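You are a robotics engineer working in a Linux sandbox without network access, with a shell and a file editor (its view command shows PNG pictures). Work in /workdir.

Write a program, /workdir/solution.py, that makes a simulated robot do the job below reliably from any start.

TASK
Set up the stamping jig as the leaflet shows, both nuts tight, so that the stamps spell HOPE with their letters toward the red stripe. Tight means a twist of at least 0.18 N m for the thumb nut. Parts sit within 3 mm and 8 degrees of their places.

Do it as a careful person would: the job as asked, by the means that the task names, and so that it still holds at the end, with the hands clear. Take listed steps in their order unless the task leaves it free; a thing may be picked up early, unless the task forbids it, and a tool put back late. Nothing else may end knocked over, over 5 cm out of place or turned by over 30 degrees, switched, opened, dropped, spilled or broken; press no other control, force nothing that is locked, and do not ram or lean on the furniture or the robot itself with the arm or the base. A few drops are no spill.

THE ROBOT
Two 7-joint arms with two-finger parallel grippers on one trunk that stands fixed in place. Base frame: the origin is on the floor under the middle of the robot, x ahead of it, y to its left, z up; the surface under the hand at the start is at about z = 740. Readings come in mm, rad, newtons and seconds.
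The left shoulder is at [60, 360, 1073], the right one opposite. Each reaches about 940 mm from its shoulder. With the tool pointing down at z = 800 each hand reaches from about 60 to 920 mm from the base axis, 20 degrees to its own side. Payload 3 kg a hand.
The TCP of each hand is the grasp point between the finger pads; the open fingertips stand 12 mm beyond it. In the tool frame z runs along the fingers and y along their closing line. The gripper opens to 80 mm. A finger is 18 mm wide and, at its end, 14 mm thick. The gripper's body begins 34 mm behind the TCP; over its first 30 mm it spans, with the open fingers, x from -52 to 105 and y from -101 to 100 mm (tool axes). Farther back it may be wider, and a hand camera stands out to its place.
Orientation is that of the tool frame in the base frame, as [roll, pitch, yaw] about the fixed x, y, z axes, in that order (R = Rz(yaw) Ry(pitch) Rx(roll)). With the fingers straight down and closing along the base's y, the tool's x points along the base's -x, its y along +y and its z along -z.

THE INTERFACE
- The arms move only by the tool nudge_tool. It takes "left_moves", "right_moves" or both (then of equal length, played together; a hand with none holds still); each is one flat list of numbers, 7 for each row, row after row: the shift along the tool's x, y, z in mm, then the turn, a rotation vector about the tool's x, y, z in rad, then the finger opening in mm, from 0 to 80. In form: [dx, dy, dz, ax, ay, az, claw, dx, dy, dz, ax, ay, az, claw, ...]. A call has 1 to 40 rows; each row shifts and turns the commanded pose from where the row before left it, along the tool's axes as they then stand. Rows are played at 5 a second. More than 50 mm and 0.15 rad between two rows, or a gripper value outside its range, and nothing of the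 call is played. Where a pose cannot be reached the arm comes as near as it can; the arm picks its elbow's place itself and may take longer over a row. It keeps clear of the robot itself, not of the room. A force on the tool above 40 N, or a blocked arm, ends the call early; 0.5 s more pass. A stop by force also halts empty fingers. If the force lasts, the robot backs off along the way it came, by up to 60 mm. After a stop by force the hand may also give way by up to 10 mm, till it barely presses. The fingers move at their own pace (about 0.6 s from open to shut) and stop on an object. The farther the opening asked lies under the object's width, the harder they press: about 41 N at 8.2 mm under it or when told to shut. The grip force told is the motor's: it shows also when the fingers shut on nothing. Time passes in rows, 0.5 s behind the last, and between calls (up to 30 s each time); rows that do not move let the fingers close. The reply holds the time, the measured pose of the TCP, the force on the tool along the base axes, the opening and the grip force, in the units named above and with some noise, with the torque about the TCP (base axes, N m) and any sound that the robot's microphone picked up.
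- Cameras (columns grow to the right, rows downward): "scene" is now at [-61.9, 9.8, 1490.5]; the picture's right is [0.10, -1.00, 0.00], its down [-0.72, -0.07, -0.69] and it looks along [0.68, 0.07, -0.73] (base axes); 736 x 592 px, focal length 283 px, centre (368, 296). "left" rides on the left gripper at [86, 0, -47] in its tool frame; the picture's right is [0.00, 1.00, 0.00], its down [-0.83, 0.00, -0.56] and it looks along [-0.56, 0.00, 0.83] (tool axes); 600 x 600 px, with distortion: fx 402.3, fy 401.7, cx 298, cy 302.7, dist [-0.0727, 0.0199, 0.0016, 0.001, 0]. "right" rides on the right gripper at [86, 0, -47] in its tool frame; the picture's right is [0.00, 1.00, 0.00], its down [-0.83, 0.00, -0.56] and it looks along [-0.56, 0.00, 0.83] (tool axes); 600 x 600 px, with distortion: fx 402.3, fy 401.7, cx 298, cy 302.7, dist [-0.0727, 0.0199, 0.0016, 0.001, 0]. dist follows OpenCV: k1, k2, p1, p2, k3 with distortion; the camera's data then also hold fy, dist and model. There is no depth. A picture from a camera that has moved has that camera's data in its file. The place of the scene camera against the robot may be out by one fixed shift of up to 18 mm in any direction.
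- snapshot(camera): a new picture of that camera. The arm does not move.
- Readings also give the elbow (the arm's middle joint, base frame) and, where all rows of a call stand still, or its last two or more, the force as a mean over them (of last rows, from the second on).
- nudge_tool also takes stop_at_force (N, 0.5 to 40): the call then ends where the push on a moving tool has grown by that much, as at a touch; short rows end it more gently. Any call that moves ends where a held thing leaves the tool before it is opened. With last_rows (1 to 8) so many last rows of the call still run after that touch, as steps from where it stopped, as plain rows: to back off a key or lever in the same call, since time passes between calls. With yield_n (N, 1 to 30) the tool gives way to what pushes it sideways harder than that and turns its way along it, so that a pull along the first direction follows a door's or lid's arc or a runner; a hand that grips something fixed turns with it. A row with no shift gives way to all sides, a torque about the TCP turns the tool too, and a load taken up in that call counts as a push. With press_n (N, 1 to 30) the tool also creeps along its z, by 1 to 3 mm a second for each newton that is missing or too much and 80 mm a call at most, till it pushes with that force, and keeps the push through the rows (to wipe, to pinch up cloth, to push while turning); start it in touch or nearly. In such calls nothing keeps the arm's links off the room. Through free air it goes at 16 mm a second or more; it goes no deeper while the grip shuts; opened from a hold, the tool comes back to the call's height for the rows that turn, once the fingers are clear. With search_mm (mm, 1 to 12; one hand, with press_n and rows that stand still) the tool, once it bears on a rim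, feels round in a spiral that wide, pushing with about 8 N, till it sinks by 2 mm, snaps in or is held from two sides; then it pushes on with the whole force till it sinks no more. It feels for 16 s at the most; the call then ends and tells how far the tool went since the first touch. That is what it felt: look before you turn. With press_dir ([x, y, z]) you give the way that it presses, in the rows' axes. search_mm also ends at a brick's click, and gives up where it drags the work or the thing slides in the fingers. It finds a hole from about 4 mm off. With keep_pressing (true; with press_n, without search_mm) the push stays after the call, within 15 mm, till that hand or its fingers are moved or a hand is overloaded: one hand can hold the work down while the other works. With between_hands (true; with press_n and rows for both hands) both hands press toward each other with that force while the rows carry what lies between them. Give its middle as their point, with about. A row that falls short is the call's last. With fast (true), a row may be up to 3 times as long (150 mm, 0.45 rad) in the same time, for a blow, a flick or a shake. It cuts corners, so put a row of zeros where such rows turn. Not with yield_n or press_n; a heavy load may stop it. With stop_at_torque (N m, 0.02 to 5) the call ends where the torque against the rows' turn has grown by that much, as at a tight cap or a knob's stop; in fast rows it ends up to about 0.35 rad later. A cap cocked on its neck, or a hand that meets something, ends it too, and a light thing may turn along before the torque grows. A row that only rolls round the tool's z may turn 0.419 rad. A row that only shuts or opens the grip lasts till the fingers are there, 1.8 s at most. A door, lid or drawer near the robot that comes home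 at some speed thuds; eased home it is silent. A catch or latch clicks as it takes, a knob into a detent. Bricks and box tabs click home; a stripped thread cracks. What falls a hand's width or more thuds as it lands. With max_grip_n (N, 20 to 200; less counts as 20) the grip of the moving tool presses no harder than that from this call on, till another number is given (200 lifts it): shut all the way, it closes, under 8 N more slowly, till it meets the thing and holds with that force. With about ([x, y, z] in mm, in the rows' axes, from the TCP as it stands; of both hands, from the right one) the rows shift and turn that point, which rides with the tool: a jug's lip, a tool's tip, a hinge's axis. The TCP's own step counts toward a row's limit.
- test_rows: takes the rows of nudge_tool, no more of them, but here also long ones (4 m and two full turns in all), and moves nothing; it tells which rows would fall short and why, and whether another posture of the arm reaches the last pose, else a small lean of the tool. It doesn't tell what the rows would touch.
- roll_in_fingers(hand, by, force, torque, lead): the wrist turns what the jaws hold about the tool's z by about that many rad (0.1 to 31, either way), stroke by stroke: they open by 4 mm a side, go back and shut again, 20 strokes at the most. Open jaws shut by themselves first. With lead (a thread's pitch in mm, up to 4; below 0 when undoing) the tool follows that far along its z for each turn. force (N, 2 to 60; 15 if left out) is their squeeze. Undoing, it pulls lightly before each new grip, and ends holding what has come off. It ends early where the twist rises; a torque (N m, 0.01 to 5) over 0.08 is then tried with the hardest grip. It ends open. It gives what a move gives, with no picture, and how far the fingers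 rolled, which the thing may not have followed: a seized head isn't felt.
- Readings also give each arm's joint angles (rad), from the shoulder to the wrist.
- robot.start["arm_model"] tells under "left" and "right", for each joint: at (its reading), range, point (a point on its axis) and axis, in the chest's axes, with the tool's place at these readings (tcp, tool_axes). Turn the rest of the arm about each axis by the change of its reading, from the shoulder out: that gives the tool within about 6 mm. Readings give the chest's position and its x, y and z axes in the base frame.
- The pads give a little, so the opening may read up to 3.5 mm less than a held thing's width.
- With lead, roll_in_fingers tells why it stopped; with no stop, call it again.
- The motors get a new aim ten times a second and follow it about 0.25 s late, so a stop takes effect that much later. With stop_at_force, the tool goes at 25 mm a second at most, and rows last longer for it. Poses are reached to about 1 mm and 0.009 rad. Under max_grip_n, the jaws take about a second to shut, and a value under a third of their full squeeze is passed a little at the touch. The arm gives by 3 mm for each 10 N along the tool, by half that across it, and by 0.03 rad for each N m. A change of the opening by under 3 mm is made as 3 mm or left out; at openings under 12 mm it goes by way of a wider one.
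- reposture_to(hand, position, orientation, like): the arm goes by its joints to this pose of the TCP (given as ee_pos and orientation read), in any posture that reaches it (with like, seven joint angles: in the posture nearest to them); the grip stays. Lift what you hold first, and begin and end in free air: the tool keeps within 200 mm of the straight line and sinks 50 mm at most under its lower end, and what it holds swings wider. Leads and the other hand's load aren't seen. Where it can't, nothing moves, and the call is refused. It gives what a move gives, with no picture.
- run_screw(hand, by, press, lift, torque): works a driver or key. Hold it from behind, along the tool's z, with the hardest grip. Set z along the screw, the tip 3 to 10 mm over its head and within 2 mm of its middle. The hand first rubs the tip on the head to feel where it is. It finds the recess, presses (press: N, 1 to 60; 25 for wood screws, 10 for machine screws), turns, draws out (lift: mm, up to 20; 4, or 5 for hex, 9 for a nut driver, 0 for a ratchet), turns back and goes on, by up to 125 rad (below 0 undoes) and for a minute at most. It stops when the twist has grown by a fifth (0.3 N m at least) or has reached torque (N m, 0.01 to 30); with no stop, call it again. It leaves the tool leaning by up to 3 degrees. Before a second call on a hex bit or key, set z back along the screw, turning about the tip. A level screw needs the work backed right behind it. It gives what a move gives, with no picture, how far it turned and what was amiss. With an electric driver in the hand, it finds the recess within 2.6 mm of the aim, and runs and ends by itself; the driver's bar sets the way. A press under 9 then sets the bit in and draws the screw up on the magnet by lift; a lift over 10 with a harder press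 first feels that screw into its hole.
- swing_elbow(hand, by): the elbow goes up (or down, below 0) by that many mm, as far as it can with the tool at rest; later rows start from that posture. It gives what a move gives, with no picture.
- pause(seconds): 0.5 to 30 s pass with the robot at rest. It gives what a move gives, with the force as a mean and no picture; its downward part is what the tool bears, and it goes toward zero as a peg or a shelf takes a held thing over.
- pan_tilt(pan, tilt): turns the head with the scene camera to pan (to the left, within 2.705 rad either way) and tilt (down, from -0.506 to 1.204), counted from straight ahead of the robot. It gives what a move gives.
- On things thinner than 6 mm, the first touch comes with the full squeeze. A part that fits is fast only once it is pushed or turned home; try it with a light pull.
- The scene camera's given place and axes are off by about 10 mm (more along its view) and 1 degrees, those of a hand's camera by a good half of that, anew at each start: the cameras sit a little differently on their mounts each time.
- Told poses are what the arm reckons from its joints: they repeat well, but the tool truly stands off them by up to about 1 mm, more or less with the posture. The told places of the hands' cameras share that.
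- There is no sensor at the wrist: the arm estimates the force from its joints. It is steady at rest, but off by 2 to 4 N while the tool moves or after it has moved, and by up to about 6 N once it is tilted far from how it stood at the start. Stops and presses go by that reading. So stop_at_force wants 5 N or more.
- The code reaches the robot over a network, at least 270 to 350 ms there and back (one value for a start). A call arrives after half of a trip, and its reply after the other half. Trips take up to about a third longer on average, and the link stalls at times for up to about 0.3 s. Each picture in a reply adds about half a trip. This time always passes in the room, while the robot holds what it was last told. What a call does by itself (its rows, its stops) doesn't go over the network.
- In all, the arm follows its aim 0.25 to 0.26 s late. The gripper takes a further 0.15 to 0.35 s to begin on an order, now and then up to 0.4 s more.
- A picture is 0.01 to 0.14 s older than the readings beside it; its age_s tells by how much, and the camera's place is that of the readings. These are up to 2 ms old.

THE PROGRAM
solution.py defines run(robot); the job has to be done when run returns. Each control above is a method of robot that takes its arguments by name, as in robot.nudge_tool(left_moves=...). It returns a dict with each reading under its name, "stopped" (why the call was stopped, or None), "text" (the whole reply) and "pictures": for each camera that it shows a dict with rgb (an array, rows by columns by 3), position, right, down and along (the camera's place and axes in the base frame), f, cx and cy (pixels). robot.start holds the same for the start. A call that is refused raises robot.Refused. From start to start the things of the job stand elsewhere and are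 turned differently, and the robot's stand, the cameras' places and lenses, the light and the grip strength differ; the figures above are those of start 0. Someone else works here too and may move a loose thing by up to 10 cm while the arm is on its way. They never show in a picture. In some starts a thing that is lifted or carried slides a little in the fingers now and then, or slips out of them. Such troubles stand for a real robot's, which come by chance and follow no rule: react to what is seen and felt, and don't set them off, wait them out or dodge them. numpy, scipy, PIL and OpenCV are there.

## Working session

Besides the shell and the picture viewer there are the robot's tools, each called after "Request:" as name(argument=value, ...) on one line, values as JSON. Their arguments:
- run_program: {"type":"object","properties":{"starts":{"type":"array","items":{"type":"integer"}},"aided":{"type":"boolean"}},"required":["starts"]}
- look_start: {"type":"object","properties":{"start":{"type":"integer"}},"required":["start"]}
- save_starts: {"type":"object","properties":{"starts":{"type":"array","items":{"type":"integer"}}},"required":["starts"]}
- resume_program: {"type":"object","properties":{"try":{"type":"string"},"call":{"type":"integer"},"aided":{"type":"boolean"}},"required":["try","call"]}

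Start 0 reads:
time_s: 0.0
left_ee_pos: [639.2, 203.6, 1063.2]
left_orientation: [3.142, 0.0, 3.142]
left_force: [0.0, 0.0, 0.0]
left_wrist_torque: [0.0, 0.0, 0.0]
left_width: 80.0
left_finger_force: 0.1
left_joint angles: [0.176, 0.162, 0.093, 1.881, -0.017, 1.098, 0.276]
left_elbow: [188.9, 329.0, 1372.0]
right_ee_pos: [538.2, -316.3, 1072.5]
right_orientation: [-3.141, 0.0, -3.14]
right_force: [0.0, 0.0, 0.0]
right_wrist_torque: [0.0, 0.0, 0.0]
right_width: 80.0
right_finger_force: 0.0
right_joint angles: [0.007, -0.201, 0.08, 2.292, 0.017, 1.049, 0.077]
right_elbow: [77.1, -353.0, 1399.1]
chest position: [-0.1, 0.0, 1073.0]
chest axes: [[1.0, 0.0, 0.0], [0.0, 1.0, 0.0], [0.0, 0.0, 1.0]]
head pan, tilt: [0.096, 0.815]
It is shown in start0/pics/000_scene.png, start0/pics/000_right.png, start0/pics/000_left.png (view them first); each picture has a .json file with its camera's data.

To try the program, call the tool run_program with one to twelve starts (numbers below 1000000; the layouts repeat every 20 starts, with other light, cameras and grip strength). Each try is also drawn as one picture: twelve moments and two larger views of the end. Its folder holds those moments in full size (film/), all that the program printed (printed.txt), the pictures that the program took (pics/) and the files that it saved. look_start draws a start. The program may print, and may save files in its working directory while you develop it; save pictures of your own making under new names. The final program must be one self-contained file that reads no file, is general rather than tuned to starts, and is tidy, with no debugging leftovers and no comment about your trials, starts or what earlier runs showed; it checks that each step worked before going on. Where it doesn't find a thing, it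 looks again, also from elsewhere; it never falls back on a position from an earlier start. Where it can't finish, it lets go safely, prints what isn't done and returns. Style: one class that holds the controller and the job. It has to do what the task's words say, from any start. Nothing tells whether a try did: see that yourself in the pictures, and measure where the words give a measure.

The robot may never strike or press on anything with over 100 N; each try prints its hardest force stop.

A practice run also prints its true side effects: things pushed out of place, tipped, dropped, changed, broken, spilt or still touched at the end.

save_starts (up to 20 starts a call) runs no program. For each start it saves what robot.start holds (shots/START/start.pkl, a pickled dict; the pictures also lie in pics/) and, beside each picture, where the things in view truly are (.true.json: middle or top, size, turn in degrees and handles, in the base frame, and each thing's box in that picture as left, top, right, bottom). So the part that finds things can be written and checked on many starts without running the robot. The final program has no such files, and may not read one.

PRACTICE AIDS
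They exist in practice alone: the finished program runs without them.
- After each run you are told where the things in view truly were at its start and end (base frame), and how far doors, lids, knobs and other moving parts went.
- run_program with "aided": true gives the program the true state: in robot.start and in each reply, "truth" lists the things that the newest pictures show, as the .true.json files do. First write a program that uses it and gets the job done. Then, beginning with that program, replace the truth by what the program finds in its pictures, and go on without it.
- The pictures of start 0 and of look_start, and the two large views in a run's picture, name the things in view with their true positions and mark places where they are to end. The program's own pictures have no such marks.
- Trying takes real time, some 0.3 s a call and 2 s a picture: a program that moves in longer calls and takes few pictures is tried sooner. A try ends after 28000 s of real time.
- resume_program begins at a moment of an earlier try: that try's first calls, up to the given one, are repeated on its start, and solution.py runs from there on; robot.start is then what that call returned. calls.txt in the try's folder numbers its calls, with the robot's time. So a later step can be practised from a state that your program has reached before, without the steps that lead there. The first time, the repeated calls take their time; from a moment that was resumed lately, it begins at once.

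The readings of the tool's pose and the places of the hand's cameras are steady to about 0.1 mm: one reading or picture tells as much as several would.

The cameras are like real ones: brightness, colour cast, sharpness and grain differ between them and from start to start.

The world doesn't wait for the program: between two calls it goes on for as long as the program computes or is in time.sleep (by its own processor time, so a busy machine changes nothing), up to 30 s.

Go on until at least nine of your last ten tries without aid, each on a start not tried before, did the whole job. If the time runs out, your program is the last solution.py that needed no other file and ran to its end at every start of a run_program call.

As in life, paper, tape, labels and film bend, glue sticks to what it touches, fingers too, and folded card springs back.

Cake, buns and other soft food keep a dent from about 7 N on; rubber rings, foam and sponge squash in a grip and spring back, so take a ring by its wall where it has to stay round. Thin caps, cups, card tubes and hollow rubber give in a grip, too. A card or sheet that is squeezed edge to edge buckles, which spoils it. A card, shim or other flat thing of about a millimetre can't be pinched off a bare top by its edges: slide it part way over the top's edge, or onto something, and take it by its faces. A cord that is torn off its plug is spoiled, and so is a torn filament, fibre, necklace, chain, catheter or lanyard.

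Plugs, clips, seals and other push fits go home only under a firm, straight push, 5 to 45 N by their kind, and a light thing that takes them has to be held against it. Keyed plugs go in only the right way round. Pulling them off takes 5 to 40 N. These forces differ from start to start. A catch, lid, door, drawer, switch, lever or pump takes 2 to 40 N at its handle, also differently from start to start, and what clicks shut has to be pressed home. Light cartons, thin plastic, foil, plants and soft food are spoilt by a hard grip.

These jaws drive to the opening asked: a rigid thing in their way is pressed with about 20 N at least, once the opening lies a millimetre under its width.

```bash
cd /workdir; ls -laR . | head -50; cat start0/pics/*.json
```

```text
.:
total 16
drwxr-xr-x  4 agent agent 4096 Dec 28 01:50 .
drwxr-xr-x 22 root  root  4096 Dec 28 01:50 ..
drwxr-xr-x  2 agent agent 4096 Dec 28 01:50 pics
drwxr-xr-x  3 agent agent 4096 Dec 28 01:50 start0

./pics:
total 8
drwxr-xr-x 2 agent agent 4096 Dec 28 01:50 .
drwxr-xr-x 4 agent agent 4096 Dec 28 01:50 ..

./start0:
total 12
drwxr-xr-x 3 agent agent 4096 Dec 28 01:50 .
drwxr-xr-x 4 agent agent 4096 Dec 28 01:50 ..
drwxr-xr-x 2 agent agent 4096 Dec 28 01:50 pics

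./start0/pics:
total 1500
drwxr-xr-x 2 agent agent   4096 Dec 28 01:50 .
drwxr-xr-x 3 agent agent   4096 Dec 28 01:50 ..
-rw-r--r-- 1 agent agent    270 Jan  1  1970 000_left.json
-rw-r--r-- 1 agent agent 472240 Jan  1  1970 000_left.png
-rw-r--r-- 1 agent agent    272 Jan  1  1970 000_right.json
-rw-r--r-- 1 agent agent 427378 Jan  1  1970 000_right.png
-rw-r--r-- 1 agent agent    194 Jan  1  1970 000_scene.json
-rw-r--r-- 1 agent agent 607748 Jan  1  1970 000_scene.png
{"position": [553.0, 203.8, 1110.0], "right": [-0.0017, 1.0, -0.0014], "down": [0.8265, 0.0023, 0.563], "along": [0.563, -0.0001, -0.8265], "f": 402.3, "cx": 298.0, "cy": 302.7, "fy": 401.7, "dist": [-0.0727, 0.0199, 0.0016, 0.001, 0], "model": "radial", "age_s": 0.118}{"position": [452.8, -316.2, 1119.2], "right": [-0.0022, 1.0, -0.0019], "down": [0.8269, 0.003, 0.5625], "along": [0.5625, -0.0004, -0.8269], "f": 402.3, "cx": 298.0, "cy": 302.7, "fy": 401.7, "dist": [-0.0727, 0.0199, 0.0016, 0.001, 0], "model": "radial", "age_s": 0.113}{"position": [-61.9, 9.8, 1490.5], "right": [0.0959, -0.9954, 0.0], "down": [-0.7248, -0.0699, -0.6854], "along": [0.6823, 0.0658, -0.7281], "f": 282.8, "cx": 368.0, "cy": 296.0, "age_s": 0.127}
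```

View /workdir/start0/pics/000_scene.png

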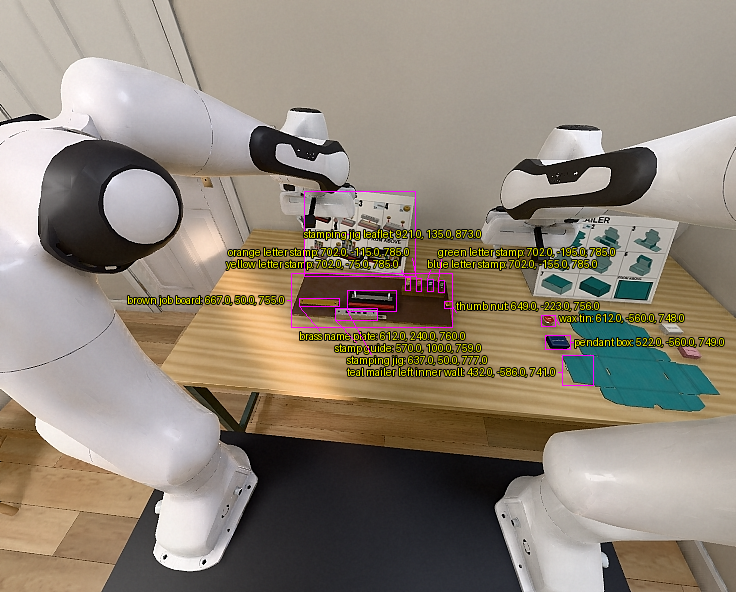

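View /workdir/start0/pics/000_right.png

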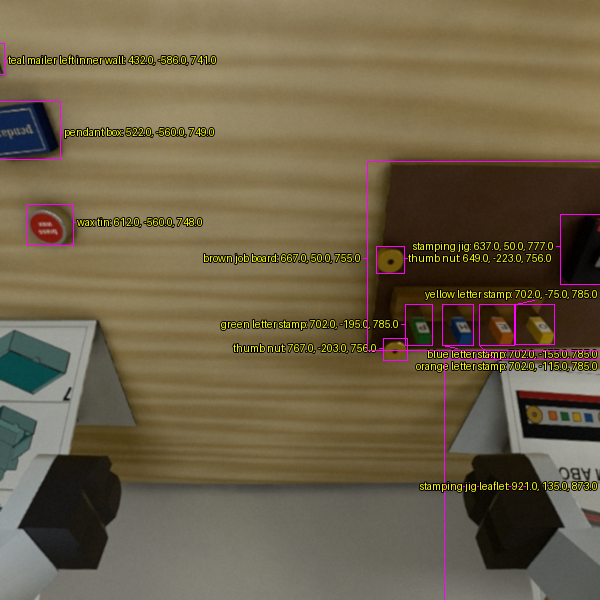

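View /workdir/start0/pics/000_left.png

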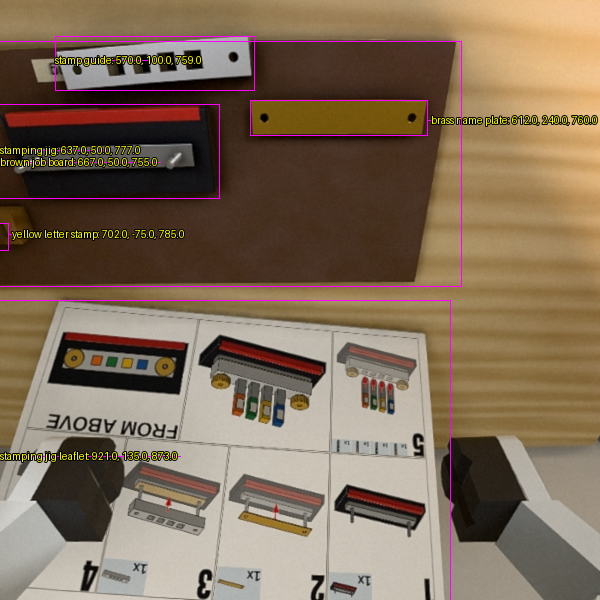

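Request:
save_starts(starts=[0,1,2,3,4,5,6,7,8,9,10,11,12,13,14,15,16,17,18,19])

```text
shots/0: start.pkl, pics/000_scene.true.json, pics/000_right.true.json, pics/000_left.true.json
shots/1: start.pkl, pics/000_scene.true.json, pics/000_right.true.json, pics/000_left.true.json
shots/2: start.pkl, pics/000_scene.true.json, pics/000_right.true.json, pics/000_left.true.json
shots/3: start.pkl, pics/000_scene.true.json, pics/000_right.true.json, pics/000_left.true.json
shots/4: start.pkl, pics/000_scene.true.json, pics/000_right.true.json, pics/000_left.true.json
shots/5: start.pkl, pics/000_scene.true.json, pics/000_right.true.json, pics/000_left.true.json
shots/6: start.pkl, pics/000_scene.true.json, pics/000_right.true.json, pics/000_left.true.json
shots/7: start.pkl, pics/000_scene.true.json, pics/000_right.true.json, pics/000_left.true.json
shots/8: start.pkl, pics/000_scene.true.json, pics/000_right.true.json, pics/000_left.true.json
shots/9: start.pkl, pics/000_scene.true.json, pics/000_right.true.json, pics/000_left.true.json
shots/10: start.pkl, pics/000_scene.true.json, pics/000_right.true.json, pics/000_left.true.json
shots/11: start.pkl, pics/000_scene.true.json, pics/000_right.true.json, pics/000_left.true.json
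shots/12: start.pkl, pics/000_scene.true.json, pics/000_right.true.json, pics/000_left.true.json
shots/13: start.pkl, pics/000_scene.true.json, pics/000_right.true.json, pics/000_left.true.json
shots/14: start.pkl, pics/000_scene.true.json, pics/000_right.true.json, pics/000_left.true.json
shots/15: start.pkl, pics/000_scene.true.json, pics/000_right.true.json, pics/000_left.true.json
shots/16: start.pkl, pics/000_scene.true.json, pics/000_right.true.json, pics/000_left.true.json
shots/17: start.pkl, pics/000_scene.true.json, pics/000_right.true.json, pics/000_left.true.json
shots/18: start.pkl, pics/000_scene.true.json, pics/000_right.true.json, pics/000_left.true.json
shots/19: start.pkl, pics/000_scene.true.json, pics/000_right.true.json, pics/000_left.true.json
```

```bash
cd /workdir; ls -R shots | head -40; cat shots/0/pics/*scene.true.json; nproc; free -g; python3 -c "import cv2, numpy, scipy, sys; print(cv2.__version__, numpy.__version__, scipy.__version__, sys.version)"; pip list 2>/dev/null
```

```text
shots:
0
1
10
11
12
13
14
15
16
17
18
19
2
3
4
5
6
7
8
9

shots/0:
pics
start.pkl

shots/0/pics:
000_left.json
000_left.png
000_left.true.json
000_right.json
000_right.png
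000_right.true.json
000_scene.json
000_scene.png
000_scene.true.json

shots/1:
pics
start.pkl
{"time_s": 0.0, "things": [{"name": "brass name plate", "centre": [612.0, 240.0, 760.0], "size": [140.0, 26.0, 2.0], "yaw": -90.0, "tilt": 0, "foot_top_z": [759.0, 760.0], "box": [299, 298, 339, 306]}, {"name": "stamp guide", "centre": [570.0, 100.0, 759.0], "size": [144.0, 26.0, 20.0], "yaw": -88.0, "tilt": 0, "foot_top_z": [749.0, 769.0], "box": [335, 308, 377, 320]}, {"name": "blue letter stamp", "centre": [702.0, -155.0, 785.0], "size": [12.0, 12.0, 72.0], "yaw": -90.0, "tilt": 0, "foot_top_z": [749.0, 821.0], "box": [427, 279, 433, 291]}, {"name": "yellow letter stamp", "centre": [702.0, -75.0, 785.0], "size": [12.0, 12.0, 72.0], "yaw": -90.0, "tilt": 0, "foot_top_z": [749.0, 821.0], "box": [405, 277, 410, 290]}, {"name": "green letter stamp", "centre": [702.0, -195.0, 785.0], "size": [12.0, 12.0, 72.0], "yaw": -90.0, "tilt": 0, "foot_top_z": [749.0, 821.0], "box": [438, 280, 444, 292]}, {"name": "orange letter stamp", "centre": [702.0, -115.0, 785.0], "size": [12.0, 12.0, 72.0], "yaw": -90.0, "tilt": 0, "foot_top_z": [749.0, 821.0], "box": [416, 278, 421, 291]}, {"name": "thumb nut", "centre": [767.0, -203.0, 756.0], "size": [26.0, 26.0, 14.0], "yaw": 167.0, "tilt": 0, "foot_top_z": [749.0, 763.0]}, {"name": "thumb nut", "centre": [649.0, -223.0, 756.0], "size": [26.0, 26.0, 14.0], "yaw": 60.0, "tilt": 0, "foot_top_z": [749.0, 763.0], "box": [444, 301, 452, 308]}, {"name": "stamping jig", "centre": [637.0, 50.0, 777.0], "size": [170.0, 70.0, 57.0], "yaw": -90.0, "tilt": 0, "foot_top_z": [749.0, 806.0], "box": [347, 290, 396, 311]}, {"name": "brown job board", "centre": [667.0, 50.0, 755.0], "size": [560.0, 220.0, 31.0], "yaw": -90.0, "tilt": 0, "foot_top_z": [740.0, 771.0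], "box": [291, 273, 452, 327]}, {"name": "stamping jig leaflet", "centre": [921.0, 135.0, 873.0], "size": [420.0, 193.0, 265.0], "yaw": -97.0, "tilt": 0, "foot_top_z": [740.0, 1005.0], "box": [304, 191, 415, 276]}, {"name": "pendant box", "centre": [522.0, -560.0, 749.0], "size": [56.0, 40.0, 18.0], "yaw": -86.0, "tilt": 0, "foot_top_z": [740.0, 758.0], "box": [545, 335, 570, 349]}, {"name": "wax tin", "centre": [612.0, -560.0, 748.0], "size": [38.0, 38.0, 17.0], "yaw": -90.0, "tilt": 0, "foot_top_z": [740.0, 757.0], "box": [541, 315, 555, 326]}, {"name": "teal mailer left inner wall", "centre": [432.0, -586.0, 741.0], "handles": [[432.0, -568.0, 741.0]], "moves": "turns", "axis": [1.0, 0.0, 0.0], "pivot": [432.0, -612.0, 741.0], "now": -0.0, "shut_open": [90.0, 0.0], "box": [562, 355, 593, 385]}]}2
               total        used        free      shared  buff/cache   available
Mem:               3           0           3           0           0           3
Swap:              0           0           0
4.12.0 2.3.5 1.16.1 3.13.15 (main, Aug  5 2026, 12:25:43) [GCC 15.3.0]
```

```bash
cd /workdir; cat > t1.py <<'E'
import json,pickle,numpy as np
for s in range(20):
    th={}
    for c in ['scene','left','right']:
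        for t in json.load(open(f'shots/{s}/pics/000_{c}.true.json'))['things']:
            th[(t['name'],tuple(t['centre']))]=t
    st=pickle.load(open(f'shots/{s}/start.pkl','rb'))
    print('---',s,st['left_ee_pos'],st['right_ee_pos'],st['pictures']['scene']['position'])
    for (n,c),t in sorted(th.items()):
        if any(k in n for k in ['stamp','nut','plate','board']):
            print('   ',n,c,t.get('size'),t.get('yaw'),t.get('tilt'),t.get('foot_top_z'))
    print('   others:',[n for (n,c) in th if not any(k in n for k in ['stamp','nut','plate','board'])])
print(st.keys()); print(st['text']); print(st['arm_model'])
E
python3 t1.py
```

```text
--- 0 [639.2, 203.6, 1063.2] [538.2, -316.3, 1072.5] [ -61.9    9.8 1490.5]
    blue letter stamp (702.0, -155.0, 785.0) [12.0, 12.0, 72.0] -90.0 0 [749.0, 821.0]
    brass name plate (612.0, 240.0, 760.0) [140.0, 26.0, 2.0] -90.0 0 [759.0, 760.0]
    brown job board (667.0, 50.0, 755.0) [560.0, 220.0, 31.0] -90.0 0 [740.0, 771.0]
    green letter stamp (702.0, -195.0, 785.0) [12.0, 12.0, 72.0] -90.0 0 [749.0, 821.0]
    orange letter stamp (702.0, -115.0, 785.0) [12.0, 12.0, 72.0] -90.0 0 [749.0, 821.0]
    stamp guide (570.0, 100.0, 759.0) [144.0, 26.0, 20.0] -88.0 0 [749.0, 769.0]
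    stamping jig (637.0, 50.0, 777.0) [170.0, 70.0, 57.0] -90.0 0 [749.0, 806.0]
    stamping jig leaflet (921.0, 135.0, 873.0) [420.0, 193.0, 265.0] -97.0 0 [740.0, 1005.0]
    thumb nut (649.0, -223.0, 756.0) [26.0, 26.0, 14.0] 60.0 0 [749.0, 763.0]
    thumb nut (767.0, -203.0, 756.0) [26.0, 26.0, 14.0] 167.0 0 [749.0, 763.0]
    yellow letter stamp (702.0, -75.0, 785.0) [12.0, 12.0, 72.0] -90.0 0 [749.0, 821.0]
   others: ['pendant box', 'wax tin', 'teal mailer left inner wall']
--- 1 [651.2, 172.9, 1073.6] [566.0, -216.7, 1094.8] [ -63.5   10.9 1488.5]
    blue letter stamp (652.0, -155.0, 785.0) [12.0, 12.0, 72.0] -90.0 0 [749.0, 821.0]
    brass name plate (562.0, 240.0, 760.0) [140.0, 26.0, 2.0] -90.0 0 [759.0, 760.0]
    brown job board (617.0, 50.0, 755.0) [560.0, 220.0, 31.0] -90.0 0 [740.0, 771.0]
    green letter stamp (652.0, -195.0, 785.0) [12.0, 12.0, 72.0] -90.0 0 [749.0, 821.0]
    orange letter stamp (652.0, -115.0, 785.0) [12.0, 12.0, 72.0] -90.0 0 [749.0, 821.0]
    stamp guide (632.0, 240.0, 759.0) [144.0, 26.0, 20.0] -90.0 0 [749.0, 769.0]
    stamping jig (587.0, 50.0, 777.0) [170.0, 70.0, 57.0] -90.0 0 [749.0, 806.0]
    stamping jig leaflet (862.0, 46.0, 873.0) [420.0, 193.0, 265.0] -89.0 0 [740.0, 1005.0]
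    thumb nut (599.0, -166.0, 756.0) [26.0, 26.0, 14.0] 28.0 0 [749.0, 763.0]
    thumb nut (696.0, -147.0, 756.0) [26.0, 26.0, 14.0] 71.0 0 [749.0, 763.0]
    yellow letter stamp (652.0, -75.0, 785.0) [12.0, 12.0, 72.0] -90.0 0 [749.0, 821.0]
   others: []
--- 2 [476.0, 222.4, 1049.1] [593.9, -174.4, 1036.2] [ -62.8   13.9 1489.9]
    blue letter stamp (702.0, -105.0, 785.0) [12.0, 12.0, 72.0] -90.0 0 [749.0, 821.0]
    brass name plate (612.0, 290.0, 760.0) [140.0, 26.0, 2.0] -90.0 0 [759.0, 760.0]
    brown job board (667.0, 100.0, 755.0) [560.0, 220.0, 31.0] -90.0 0 [740.0, 771.0]
    green letter stamp (702.0, -145.0, 785.0) [12.0, 12.0, 72.0] -90.0 0 [749.0, 821.0]
    orange letter stamp (702.0, -65.0, 785.0) [12.0, 12.0, 72.0] -90.0 0 [749.0, 821.0]
    stamp guide (682.0, 290.0, 759.0) [144.0, 26.0, 20.0] -90.0 0 [749.0, 769.0]
    stamping jig (637.0, 100.0, 777.0) [170.0, 70.0, 57.0] -90.0 0 [749.0, 806.0]
    thumb nut (569.0, -41.0, 756.0) [26.0, 26.0, 14.0] -123.0 0 [749.0, 763.0]
    thumb nut (627.0, -64.0, 756.0) [26.0, 26.0, 14.0] -116.0 0 [749.0, 763.0]
    yellow letter stamp (702.0, -25.0, 785.0) [12.0, 12.0, 72.0] -90.0 0 [749.0, 821.0]
   others: ['wax tin', 'pendant box']
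--- 3 [521.4, 251.0, 1044.8] [534.3, -183.5, 1063.1] [-6.0100e+01 -6.0000e-01  1.4925e+03]
    blue letter stamp (702.0, -155.0, 785.0) [12.0, 12.0, 72.0] -90.0 0 [749.0, 821.0]
    brass name plate (612.0, 240.0, 760.0) [140.0, 26.0, 2.0] -90.0 0 [759.0, 760.0]
    brown job board (667.0, 50.0, 755.0) [560.0, 220.0, 31.0] -90.0 0 [740.0, 771.0]
    green letter stamp (702.0, -195.0, 785.0) [12.0, 12.0, 72.0] -90.0 0 [749.0, 821.0]
    orange letter stamp (702.0, -115.0, 785.0) [12.0, 12.0, 72.0] -90.0 0 [749.0, 821.0]
    stamp guide (682.0, 240.0, 759.0) [144.0, 26.0, 20.0] -90.0 0 [749.0, 769.0]
    stamping jig (637.0, 50.0, 777.0) [170.0, 70.0, 57.0] -90.0 0 [749.0, 806.0]
    thumb nut (560.0, 175.0, 756.0) [26.0, 26.0, 14.0] -107.0 0 [749.0, 763.0]
    thumb nut (595.0, -137.0, 756.0) [26.0, 26.0, 14.0] -144.0 0 [749.0, 763.0]
    yellow letter stamp (702.0, -75.0, 785.0) [12.0, 12.0, 72.0] -90.0 0 [749.0, 821.0]
   others: []
--- 4 [498.0, 186.4, 1086.9] [591.7, -287.9, 1092.6] [ -59.2    6.2 1494.1]
    blue letter stamp (702.0, -155.0, 785.0) [12.0, 12.0, 72.0] -90.0 0 [749.0, 821.0]
    brass name plate (612.0, 240.0, 760.0) [140.0, 26.0, 2.0] -90.0 0 [759.0, 760.0]
    brown job board (667.0, 50.0, 755.0) [560.0, 220.0, 31.0] -90.0 0 [740.0, 771.0]
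    green letter stamp (702.0, -195.0, 785.0) [12.0, 12.0, 72.0] -90.0 0 [749.0, 821.0]
    orange letter stamp (702.0, -115.0, 785.0) [12.0, 12.0, 72.0] -90.0 0 [749.0, 821.0]
    stamp guide (682.0, 240.0, 759.0) [144.0, 26.0, 20.0] -90.0 0 [749.0, 769.0]
    stamping jig (637.0, 50.0, 777.0) [170.0, 70.0, 57.0] -90.0 0 [749.0, 806.0]
    thumb nut (785.0, -104.0, 751.0) [26.0, 26.0, 14.0] 70.0 43 [734.0, 768.0]
    thumb nut (786.0, -218.0, 749.0) [26.0, 26.0, 14.0] -69.0 19 [737.0, 761.0]
    yellow letter stamp (702.0, -75.0, 785.0) [12.0, 12.0, 72.0] -90.0 0 [749.0, 821.0]
   others: ['wax tin', 'pendant box']
--- 5 [568.2, 184.0, 1009.5] [530.9, -277.0, 1006.4] [ -62.6   17.3 1491. ]
    blue letter stamp (702.0, -105.0, 785.0) [12.0, 12.0, 72.0] -90.0 0 [749.0, 821.0]
    brass name plate (612.0, 290.0, 760.0) [140.0, 26.0, 2.0] -90.0 0 [759.0, 760.0]
    brown job board (667.0, 100.0, 755.0) [560.0, 220.0, 31.0] -90.0 0 [740.0, 771.0]
    green letter stamp (702.0, -145.0, 785.0) [12.0, 12.0, 72.0] -90.0 0 [749.0, 821.0]
    orange letter stamp (702.0, -65.0, 785.0) [12.0, 12.0, 72.0] -90.0 0 [749.0, 821.0]
    stamp guide (682.0, 290.0, 759.0) [144.0, 26.0, 20.0] -90.0 0 [749.0, 769.0]
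    stamping jig (637.0, 100.0, 777.0) [170.0, 70.0, 57.0] -90.0 0 [749.0, 806.0]
    stamping jig leaflet (938.0, 129.0, 873.0) [420.0, 193.0, 265.0] -86.0 0 [740.0, 1005.0]
    thumb nut (621.0, -146.0, 756.0) [26.0, 26.0, 14.0] -132.0 0 [749.0, 763.0]
    thumb nut (743.0, -173.0, 756.0) [26.0, 26.0, 14.0] -131.0 0 [749.0, 763.0]
    yellow letter stamp (702.0, -25.0, 785.0) [12.0, 12.0, 72.0] -90.0 0 [749.0, 821.0]
   others: ['pendant box', 'wax tin', 'teal mailer left inner wall', 'teal mailer left wall top', 'teal mailer left back ear']
--- 6 [585.0, 304.8, 1041.2] [654.8, -189.5, 994.5] [ -59.9    8.1 1493.2]
    blue letter stamp (702.0, -155.0, 785.0) [12.0, 12.0, 72.0] -90.0 0 [749.0, 821.0]
    brass name plate (612.0, 240.0, 760.0) [140.0, 26.0, 2.0] -90.0 0 [759.0, 760.0]
    brown job board (667.0, 50.0, 755.0) [560.0, 220.0, 31.0] -90.0 0 [740.0, 771.0]
    green letter stamp (702.0, -195.0, 785.0) [12.0, 12.0, 72.0] -90.0 0 [749.0, 821.0]
    orange letter stamp (702.0, -115.0, 785.0) [12.0, 12.0, 72.0] -90.0 0 [749.0, 821.0]
    stamp guide (682.0, 240.0, 759.0) [144.0, 26.0, 20.0] -90.0 0 [749.0, 769.0]
    stamping jig (637.0, 50.0, 777.0) [170.0, 70.0, 57.0] -90.0 0 [749.0, 806.0]
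    stamping jig leaflet (912.0, 170.0, 873.0) [420.0, 193.0, 265.0] -84.0 0 [740.0, 1005.0]
    thumb nut (569.0, 133.0, 756.0) [26.0, 26.0, 14.0] -175.0 0 [749.0, 763.0]
    thumb nut (642.0, -224.0, 756.0) [26.0, 26.0, 14.0] -127.0 0 [749.0, 763.0]
    yellow letter stamp (702.0, -75.0, 785.0) [12.0, 12.0, 72.0] -90.0 0 [749.0, 821.0]
   others: ['wax tin']
--- 7 [544.7, 250.3, 1084.5] [475.9, -203.3, 1082.9] [ -64.3   13.  1487.7]
    blue letter stamp (652.0, -155.0, 785.0) [12.0, 12.0, 72.0] -90.0 0 [749.0, 821.0]
    brass name plate (562.0, 240.0, 760.0) [140.0, 26.0, 2.0] -90.0 0 [759.0, 760.0]
    brown job board (617.0, 50.0, 755.0) [560.0, 220.0, 31.0] -90.0 0 [740.0, 771.0]
    green letter stamp (652.0, -195.0, 785.0) [12.0, 12.0, 72.0] -90.0 0 [749.0, 821.0]
    orange letter stamp (652.0, -115.0, 785.0) [12.0, 12.0, 72.0] -90.0 0 [749.0, 821.0]
    stamp guide (632.0, 240.0, 759.0) [144.0, 26.0, 20.0] -90.0 0 [749.0, 769.0]
    stamping jig (587.0, 50.0, 777.0) [170.0, 70.0, 57.0] -90.0 0 [749.0, 806.0]
    stamping jig leaflet (880.0, 119.0, 873.0) [420.0, 193.0, 265.0] -81.0 0 [740.0, 1005.0]
    thumb nut (528.0, -107.0, 756.0) [26.0, 26.0, 14.0] 142.0 0 [749.0, 763.0]
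    thumb nut (611.0, -189.0, 756.0) [26.0, 26.0, 14.0] -31.0 0 [749.0, 763.0]
    yellow letter stamp (652.0, -75.0, 785.0) [12.0, 12.0, 72.0] -90.0 0 [749.0, 821.0]
   others: []
--- 8 [620.4, 172.0, 1023.8] [458.4, -235.2, 1054.1] [ -55.2    4.8 1500.5]
    blue letter stamp (802.0, -155.0, 785.0) [12.0, 12.0, 72.0] -90.0 0 [749.0, 821.0]
    brass name plate (712.0, 240.0, 760.0) [140.0, 26.0, 2.0] -90.0 0 [759.0, 760.0]
    brown job board (767.0, 50.0, 755.0) [560.0, 220.0, 31.0] -90.0 0 [740.0, 771.0]
    green letter stamp (802.0, -195.0, 785.0) [12.0, 12.0, 72.0] -90.0 0 [749.0, 821.0]
    orange letter stamp (802.0, -115.0, 785.0) [12.0, 12.0, 72.0] -90.0 0 [749.0, 821.0]
    stamp guide (782.0, 240.0, 759.0) [144.0, 26.0, 20.0] -90.0 0 [749.0, 769.0]
    stamping jig (737.0, 50.0, 777.0) [170.0, 70.0, 57.0] -90.0 0 [749.0, 806.0]
    thumb nut (665.0, 16.0, 756.0) [26.0, 26.0, 14.0] -23.0 0 [749.0, 763.0]
    thumb nut (887.0, -140.0, 749.0) [26.0, 26.0, 14.0] -21.0 18 [737.0, 761.0]
    yellow letter stamp (802.0, -75.0, 785.0) [12.0, 12.0, 72.0] -90.0 0 [749.0, 821.0]
   others: []
--- 9 [520.4, 255.7, 998.6] [623.6, -311.7, 1044.4] [ -58.4    1.8 1495.1]
    blue letter stamp (752.0, -205.0, 785.0) [12.0, 12.0, 72.0] -90.0 0 [749.0, 821.0]
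    brass name plate (662.0, 190.0, 760.0) [140.0, 26.0, 2.0] -90.0 0 [759.0, 760.0]
    brown job board (717.0, 0.0, 755.0) [560.0, 220.0, 31.0] -90.0 0 [740.0, 771.0]
    green letter stamp (752.0, -245.0, 785.0) [12.0, 12.0, 72.0] -90.0 0 [749.0, 821.0]
    orange letter stamp (752.0, -165.0, 785.0) [12.0, 12.0, 72.0] -90.0 0 [749.0, 821.0]
    stamp guide (732.0, 190.0, 759.0) [144.0, 26.0, 20.0] -90.0 0 [749.0, 769.0]
    stamping jig (687.0, 0.0, 777.0) [170.0, 70.0, 57.0] -90.0 0 [749.0, 806.0]
    thumb nut (619.0, 150.0, 756.0) [26.0, 26.0, 14.0] 153.0 0 [749.0, 763.0]
    thumb nut (824.0, -192.0, 756.0) [26.0, 26.0, 14.0] -160.0 0 [749.0, 763.0]
    yellow letter stamp (752.0, -125.0, 785.0) [12.0, 12.0, 72.0] -90.0 0 [749.0, 821.0]
   others: ['wax tin', 'pendant box']
--- 10 [594.2, 281.4, 1046.4] [542.4, -294.3, 1022.8] [ -58.2    8.8 1495.9]
    blue letter stamp (752.0, -155.0, 785.0) [12.0, 12.0, 72.0] -90.0 0 [749.0, 821.0]
    brass name plate (662.0, 240.0, 760.0) [140.0, 26.0, 2.0] -90.0 0 [759.0, 760.0]
    brown job board (717.0, 50.0, 755.0) [560.0, 220.0, 31.0] -90.0 0 [740.0, 771.0]
    green letter stamp (752.0, -195.0, 785.0) [12.0, 12.0, 72.0] -90.0 0 [749.0, 821.0]
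    orange letter stamp (752.0, -115.0, 785.0) [12.0, 12.0, 72.0] -90.0 0 [749.0, 821.0]
    stamp guide (732.0, 240.0, 759.0) [144.0, 26.0, 20.0] -90.0 0 [749.0, 769.0]
    stamping jig (687.0, 50.0, 777.0) [170.0, 70.0, 57.0] -90.0 0 [749.0, 806.0]
    thumb nut (619.0, -23.0, 756.0) [26.0, 26.0, 14.0] 146.0 0 [749.0, 763.0]
    thumb nut (837.0, -146.0, 749.0) [26.0, 26.0, 14.0] 67.0 18 [737.0, 761.0]
    yellow letter stamp (752.0, -75.0, 785.0) [12.0, 12.0, 72.0] -90.0 0 [749.0, 821.0]
   others: ['pendant box', 'wax tin', 'teal mailer left inner wall', 'teal mailer left wall top']
--- 11 [607.7, 210.7, 1052.8] [640.2, -268.1, 1000.2] [ -55.2    9.4 1501.1]
    blue letter stamp (802.0, -105.0, 785.0) [12.0, 12.0, 72.0] -90.0 0 [749.0, 821.0]
    brass name plate (712.0, 290.0, 760.0) [140.0, 26.0, 2.0] -90.0 0 [759.0, 760.0]
    brown job board (767.0, 100.0, 755.0) [560.0, 220.0, 31.0] -90.0 0 [740.0, 771.0]
    green letter stamp (802.0, -145.0, 785.0) [12.0, 12.0, 72.0] -90.0 0 [749.0, 821.0]
    orange letter stamp (802.0, -65.0, 785.0) [12.0, 12.0, 72.0] -90.0 0 [749.0, 821.0]
    stamp guide (782.0, 290.0, 759.0) [144.0, 26.0, 20.0] -90.0 0 [749.0, 769.0]
    stamping jig (737.0, 100.0, 777.0) [170.0, 70.0, 57.0] -90.0 0 [749.0, 806.0]
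    thumb nut (706.0, -36.0, 756.0) [26.0, 26.0, 14.0] 124.0 0 [749.0, 763.0]
    thumb nut (738.0, -179.0, 756.0) [26.0, 26.0, 14.0] 70.0 0 [749.0, 763.0]
    yellow letter stamp (802.0, -25.0, 785.0) [12.0, 12.0, 72.0] -90.0 0 [749.0, 821.0]
   others: ['pendant box', 'wax tin', 'teal mailer left inner wall', 'teal mailer left wall top', 'teal mailer left back ear', 'teal mailer left outer wall']
--- 12 [493.4, 263.6, 1059.5] [621.0, -249.3, 1053.8] [ -61.4   20.3 1493.3]
    blue letter stamp (752.0, -105.0, 785.0) [12.0, 12.0, 72.0] -90.0 0 [749.0, 821.0]
    brass name plate (662.0, 290.0, 760.0) [140.0, 26.0, 2.0] -90.0 0 [759.0, 760.0]
    brown job board (717.0, 100.0, 755.0) [560.0, 220.0, 31.0] -90.0 0 [740.0, 771.0]
    green letter stamp (752.0, -145.0, 785.0) [12.0, 12.0, 72.0] -90.0 0 [749.0, 821.0]
    orange letter stamp (752.0, -65.0, 785.0) [12.0, 12.0, 72.0] -90.0 0 [749.0, 821.0]
    stamp guide (615.0, 169.0, 759.0) [144.0, 26.0, 20.0] -88.0 0 [749.0, 769.0]
    stamping jig (687.0, 100.0, 777.0) [170.0, 70.0, 57.0] -90.0 0 [749.0, 806.0]
    thumb nut (706.0, -155.0, 756.0) [26.0, 26.0, 14.0] 28.0 0 [749.0, 763.0]
    thumb nut (838.0, -143.0, 749.0) [26.0, 26.0, 14.0] -144.0 16 [737.0, 761.0]
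    yellow letter stamp (752.0, -25.0, 785.0) [12.0, 12.0, 72.0] -90.0 0 [749.0, 821.0]
   others: ['wax tin', 'pendant box', 'teal mailer left inner wall']
--- 13 [484.0, 208.4, 1049.7] [524.5, -308.9, 1006.5] [-5.5000e+01 -1.3000e+00  1.5005e+03]
    blue letter stamp (752.0, -155.0, 785.0) [12.0, 12.0, 72.0] -90.0 0 [749.0, 821.0]
    brass name plate (662.0, 240.0, 760.0) [140.0, 26.0, 2.0] -90.0 0 [759.0, 760.0]
    brown job board (717.0, 50.0, 755.0) [560.0, 220.0, 31.0] -90.0 0 [740.0, 771.0]
    green letter stamp (752.0, -195.0, 785.0) [12.0, 12.0, 72.0] -90.0 0 [749.0, 821.0]
    orange letter stamp (752.0, -115.0, 785.0) [12.0, 12.0, 72.0] -90.0 0 [749.0, 821.0]
    stamp guide (596.0, 188.0, 757.0) [144.0, 26.0, 20.0] 71.0 11 [740.0, 774.0]
    stamping jig (687.0, 50.0, 777.0) [170.0, 70.0, 57.0] -90.0 0 [749.0, 806.0]
    thumb nut (608.0, -181.0, 756.0) [26.0, 26.0, 14.0] -17.0 0 [749.0, 763.0]
    thumb nut (710.0, -197.0, 756.0) [26.0, 26.0, 14.0] 95.0 0 [749.0, 763.0]
    yellow letter stamp (752.0, -75.0, 785.0) [12.0, 12.0, 72.0] -90.0 0 [749.0, 821.0]
   others: ['pendant box', 'wax tin', 'teal mailer left inner wall', 'teal mailer left wall top', 'teal mailer left outer wall', 'teal mailer left back ear']
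--- 14 [508.0, 236.7, 1058.3] [627.4, -205.5, 999.2] [ -63.4   11.  1488.6]
    blue letter stamp (652.0, -105.0, 785.0) [12.0, 12.0, 72.0] -90.0 0 [749.0, 821.0]
    brass name plate (562.0, 290.0, 760.0) [140.0, 26.0, 2.0] -90.0 0 [759.0, 760.0]
    brown job board (617.0, 100.0, 755.0) [560.0, 220.0, 31.0] -90.0 0 [740.0, 771.0]
    green letter stamp (652.0, -145.0, 785.0) [12.0, 12.0, 72.0] -90.0 0 [749.0, 821.0]
    orange letter stamp (652.0, -65.0, 785.0) [12.0, 12.0, 72.0] -90.0 0 [749.0, 821.0]
    stamp guide (632.0, 290.0, 759.0) [144.0, 26.0, 20.0] -90.0 0 [749.0, 769.0]
    stamping jig (587.0, 100.0, 777.0) [170.0, 70.0, 57.0] -90.0 0 [749.0, 806.0]
    stamping jig leaflet (903.0, 91.0, 873.0) [420.0, 193.0, 265.0] -94.0 0 [740.0, 1005.0]
    thumb nut (537.0, -190.0, 749.0) [26.0, 26.0, 14.0] -38.0 17 [737.0, 761.0]
    thumb nut (584.0, -95.0, 756.0) [26.0, 26.0, 14.0] -94.0 0 [749.0, 763.0]
    yellow letter stamp (652.0, -25.0, 785.0) [12.0, 12.0, 72.0] -90.0 0 [749.0, 821.0]
   others: ['wax tin', 'pendant box']
--- 15 [515.5, 230.5, 1017.2] [558.4, -138.9, 1059.6] [ -65.     9.2 1486.3]
    blue letter stamp (652.0, -105.0, 785.0) [12.0, 12.0, 72.0] -90.0 0 [749.0, 821.0]
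    brass name plate (562.0, 290.0, 760.0) [140.0, 26.0, 2.0] -90.0 0 [759.0, 760.0]
    brown job board (617.0, 100.0, 755.0) [560.0, 220.0, 31.0] -90.0 0 [740.0, 771.0]
    green letter stamp (652.0, -145.0, 785.0) [12.0, 12.0, 72.0] -90.0 0 [749.0, 821.0]
    orange letter stamp (652.0, -65.0, 785.0) [12.0, 12.0, 72.0] -90.0 0 [749.0, 821.0]
    stamp guide (632.0, 290.0, 759.0) [144.0, 26.0, 20.0] -90.0 0 [749.0, 769.0]
    stamping jig (587.0, 100.0, 777.0) [170.0, 70.0, 57.0] -90.0 0 [749.0, 806.0]
    stamping jig leaflet (865.0, 44.0, 873.0) [420.0, 193.0, 265.0] -94.0 0 [740.0, 1005.0]
    thumb nut (497.0, 80.0, 749.0) [26.0, 26.0, 14.0] 6.0 17 [738.0, 760.0]
    thumb nut (611.0, -123.0, 756.0) [26.0, 26.0, 14.0] -19.0 0 [749.0, 763.0]
    yellow letter stamp (652.0, -25.0, 785.0) [12.0, 12.0, 72.0] -90.0 0 [749.0, 821.0]
   others: []
--- 16 [475.9, 197.8, 1093.9] [586.0, -259.6, 1097.2] [ -64.3    8.6 1487. ]
    blue letter stamp (652.0, -105.0, 785.0) [12.0, 12.0, 72.0] -90.0 0 [749.0, 821.0]
    brass name plate (562.0, 290.0, 760.0) [140.0, 26.0, 2.0] -90.0 0 [759.0, 760.0]
    brown job board (617.0, 100.0, 755.0) [560.0, 220.0, 31.0] -90.0 0 [740.0, 771.0]
    green letter stamp (652.0, -145.0, 785.0) [12.0, 12.0, 72.0] -90.0 0 [749.0, 821.0]
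    orange letter stamp (652.0, -65.0, 785.0) [12.0, 12.0, 72.0] -90.0 0 [749.0, 821.0]
    stamp guide (631.0, 275.0, 759.0) [144.0, 26.0, 20.0] 97.0 0 [749.0, 769.0]
    stamping jig (587.0, 100.0, 777.0) [170.0, 70.0, 57.0] -90.0 0 [749.0, 806.0]
    thumb nut (498.0, -105.0, 750.0) [26.0, 26.0, 14.0] -105.0 39 [735.0, 766.0]
    thumb nut (697.0, -53.0, 756.0) [26.0, 26.0, 14.0] -145.0 0 [749.0, 763.0]
    yellow letter stamp (652.0, -25.0, 785.0) [12.0, 12.0, 72.0] -90.0 0 [749.0, 821.0]
   others: ['wax tin', 'pendant box']
--- 17 [479.6, 72.4, 1042.5] [536.8, -424.0, 1007.1] [ -63.7  -17.4 1489.4]
    blue letter stamp (652.0, -255.0, 785.0) [12.0, 12.0, 72.0] -90.0 0 [749.0, 821.0]
    brass name plate (562.0, 140.0, 760.0) [140.0, 26.0, 2.0] -90.0 0 [759.0, 760.0]
    brown job board (617.0, -50.0, 755.0) [560.0, 220.0, 31.0] -90.0 0 [740.0, 771.0]
    green letter stamp (652.0, -295.0, 785.0) [12.0, 12.0, 72.0] -90.0 0 [749.0, 821.0]
    orange letter stamp (652.0, -215.0, 785.0) [12.0, 12.0, 72.0] -90.0 0 [749.0, 821.0]
    stamp guide (632.0, 140.0, 759.0) [144.0, 26.0, 20.0] -90.0 0 [749.0, 769.0]
    stamping jig (587.0, -50.0, 777.0) [170.0, 70.0, 57.0] -90.0 0 [749.0, 806.0]
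    thumb nut (546.0, -326.0, 756.0) [26.0, 26.0, 14.0] 55.0 0 [749.0, 763.0]
    thumb nut (619.0, -251.0, 756.0) [26.0, 26.0, 14.0] 6.0 0 [749.0, 763.0]
    yellow letter stamp (652.0, -175.0, 785.0) [12.0, 12.0, 72.0] -90.0 0 [749.0, 821.0]
   others: ['wax tin', 'pendant box', 'teal mailer left inner wall', 'teal mailer left wall top', 'teal mailer left back ear', 'teal mailer left lid wing']
--- 18 [666.3, 154.5, 1041.8] [571.4, -321.9, 1015.9] [ -56.    -8.8 1499.6]
    blue letter stamp (802.0, -255.0, 785.0) [12.0, 12.0, 72.0] -90.0 0 [749.0, 821.0]
    brass name plate (712.0, 140.0, 760.0) [140.0, 26.0, 2.0] -90.0 0 [759.0, 760.0]
    brown job board (767.0, -50.0, 755.0) [560.0, 220.0, 31.0] -90.0 0 [740.0, 771.0]
    green letter stamp (802.0, -295.0, 785.0) [12.0, 12.0, 72.0] -90.0 0 [749.0, 821.0]
    orange letter stamp (802.0, -215.0, 785.0) [12.0, 12.0, 72.0] -90.0 0 [749.0, 821.0]
    stamp guide (782.0, 140.0, 759.0) [144.0, 26.0, 20.0] -90.0 0 [749.0, 769.0]
    stamping jig (737.0, -50.0, 777.0) [170.0, 70.0, 57.0] -90.0 0 [749.0, 806.0]
    thumb nut (663.0, -307.0, 756.0) [26.0, 26.0, 14.0] -117.0 0 [749.0, 763.0]
    thumb nut (868.0, -303.0, 756.0) [26.0, 26.0, 14.0] 98.0 0 [749.0, 763.0]
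    yellow letter stamp (802.0, -175.0, 785.0) [12.0, 12.0, 72.0] -90.0 0 [749.0, 821.0]
   others: ['pendant box']
--- 19 [649.0, 213.2, 1081.9] [477.0, -271.8, 1072.4] [ -63.8    4.3 1487.3]
    blue letter stamp (652.0, -205.0, 785.0) [12.0, 12.0, 72.0] -90.0 0 [749.0, 821.0]
    brass name plate (562.0, 190.0, 760.0) [140.0, 26.0, 2.0] -90.0 0 [759.0, 760.0]
    brown job board (617.0, 0.0, 755.0) [560.0, 220.0, 31.0] -90.0 0 [740.0, 771.0]
    green letter stamp (652.0, -245.0, 785.0) [12.0, 12.0, 72.0] -90.0 0 [749.0, 821.0]
    orange letter stamp (652.0, -165.0, 785.0) [12.0, 12.0, 72.0] -90.0 0 [749.0, 821.0]
    stamp guide (632.0, 190.0, 759.0) [144.0, 26.0, 20.0] -90.0 0 [749.0, 769.0]
    stamping jig (587.0, 0.0, 777.0) [170.0, 70.0, 57.0] -90.0 0 [749.0, 806.0]
    stamping jig leaflet (884.0, 54.0, 873.0) [420.0, 193.0, 265.0] -85.0 0 [740.0, 1005.0]
    thumb nut (496.0, -235.0, 750.0) [26.0, 26.0, 14.0] 87.0 35 [735.0, 765.0]
    thumb nut (569.0, -243.0, 756.0) [26.0, 26.0, 14.0] 177.0 0 [749.0, 763.0]
    yellow letter stamp (652.0, -125.0, 785.0) [12.0, 12.0, 72.0] -90.0 0 [749.0, 821.0]
   others: []
dict_keys(['stopped', 'text', 'time_s', 'left_ee_pos', 'left_orientation', 'left_force', 'left_wrist_torque', 'left_width', 'left_finger_force', 'left_joint angles', 'left_elbow', 'right_ee_pos', 'right_orientation', 'right_force', 'right_wrist_torque', 'right_width', 'right_finger_force', 'right_joint angles', 'right_elbow', 'chest position', 'chest axes', 'head pan, tilt', 'pictures', 'arm_model'])
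time_s: 0.0
left_ee_pos: [649.0, 213.2, 1081.9]
left_orientation: [3.141, 0.0, -3.142]
left_force: [0.0, 0.0, 0.0]
left_wrist_torque: [0.0, 0.0, 0.0]
left_width: 80.0
left_finger_force: 0.0
left_joint angles: [0.169, 0.171, 0.08, 1.822, -0.016, 1.15, 0.253]
left_elbow: [192.1, 330.9, 1370.0]
right_ee_pos: [477.0, -271.8, 1072.4]
right_orientation: [3.14, 0.0, 3.141]
right_force: [0.0, 0.0, 0.0]
right_wrist_torque: [0.0, 0.0, 0.0]
right_width: 80.0
right_finger_force: 0.0
right_joint angles: [0.096, -0.368, 0.105, 2.454, 0.045, 1.054, 0.173]
right_elbow: [22.0, -355.0, 1397.1]
chest position: [-0.1, 0.1, 1073.0]
chest axes: [[1.0, 0.0, 0.0], [0.0, 1.0, 0.0], [0.0, 0.0, 1.0]]
head pan, tilt: [0.042, 0.846]
{'left': {'at': [0.16982, 0.17052, 0.07959, 1.82177, -0.01518, 1.14965, 0.25377], 'range': [[-2.86234, 2.86234], [-1.72788, 1.72788], [-2.86234, 2.86234], [0.10472, 3.03687], [-2.86234, 2.86234], [-0.57596, 3.12414], [-3.64774, 2.07694]], 'point': [[60.0, 360.0, 0.0], [60.0, 360.0, 0.0], [112.8, 350.9, 311.4], [191.6, 330.8, 297.5], [563.8, 235.3, 215.8], [563.8, 235.3, 215.8], [649.0, 213.2, 108.9]], 'axis': [[0.0, 0.0, -1.0], [0.169, 0.9856, 0.0], [-0.1672, 0.0287, -0.9855], [0.2456, 0.9693, -0.0135], [-0.8834, 0.2295, 0.4086], [0.2516, 0.9678, 0.0004], [-0.0003, -0.0003, 1.0]], 'slides': [False, False, False, False, False, False, False], 'tcp': [649.0, 213.3, 8.9], 'tool_axes': [[-1.0, 0.0007, -0.0003], [0.0007, 1.0, 0.0003], [0.0003, 0.0003, -1.0]]}, 'right': {'at': [0.09669, -0.36914, 0.10472, 2.45463, 0.04468, 1.05505, 0.17331], 'range': [[-2.86234, 2.86234], [-1.72788, 1.72788], [-2.86234, 2.86234], [0.10472, 3.03687], [-2.86234, 2.86234], [-0.57596, 3.12414], [-3.64774, 2.07694]], 'point': [[60.0, -360.0, 0.0], [60.0, -360.0, 0.0], [-53.5, -371.0, 294.7], [21.9,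 -355.0, 324.3], [390.3, -287.0, 206.5], [390.3, -287.0, 206.5], [476.9, -271.8, 99.4]], 'axis': [[0.0, 0.0, 1.0], [-0.0966, 0.9953, 0.0], [-0.3591, -0.0349, 0.9327], [-0.1932, 0.9804, -0.0377], [0.8567, 0.1498, -0.4935], [-0.1716, 0.9852, 0.0011], [-0.0006, 0.001, -1.0]], 'slides': [False, False, False, False, False, False, False], 'tcp': [476.9, -271.7, -0.6], 'tool_axes': [[-1.0, 0.0008, 0.0006], [0.0008, 1.0, 0.001], [-0.0006, 0.001, -1.0]]}}
```

```bash
cd /workdir; mkdir -p v; cat > mont.py <<'E'
import sys,cv2,numpy as np
def mont(ims,cols,out=None):
    h=max(i.shape[0] for i in ims); w=max(i.shape[1] for i in ims)
    rows=(len(ims)+cols-1)//cols
    M=np.zeros((rows*h,cols*w,3),np.uint8)
    for k,i in enumerate(ims):
        if i.ndim==2: i=cv2.cvtColor(i,cv2.COLOR_GRAY2BGR)
        M[k//cols*h:k//cols*h+i.shape[0],k%cols*w:k%cols*w+i.shape[1]]=i
    if out: cv2.imwrite(out,M)
    return M
if __name__=='__main__':
    mont([cv2.imread(f) for f in sys.argv[3:]],int(sys.argv[2]),sys.argv[1])
E
python3 - <<'E'
import cv2
from mont import mont
ims=[]
for s in range(20):
    i=cv2.imread(f'shots/{s}/pics/000_scene.png')[130:430,130:630].copy()
    cv2.putText(i,str(s),(5,25),0,0.8,(0,0,255),2)
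    ims.append(i)
mont(ims,4,'v/a.png')
E
```

```text
(no output)
```

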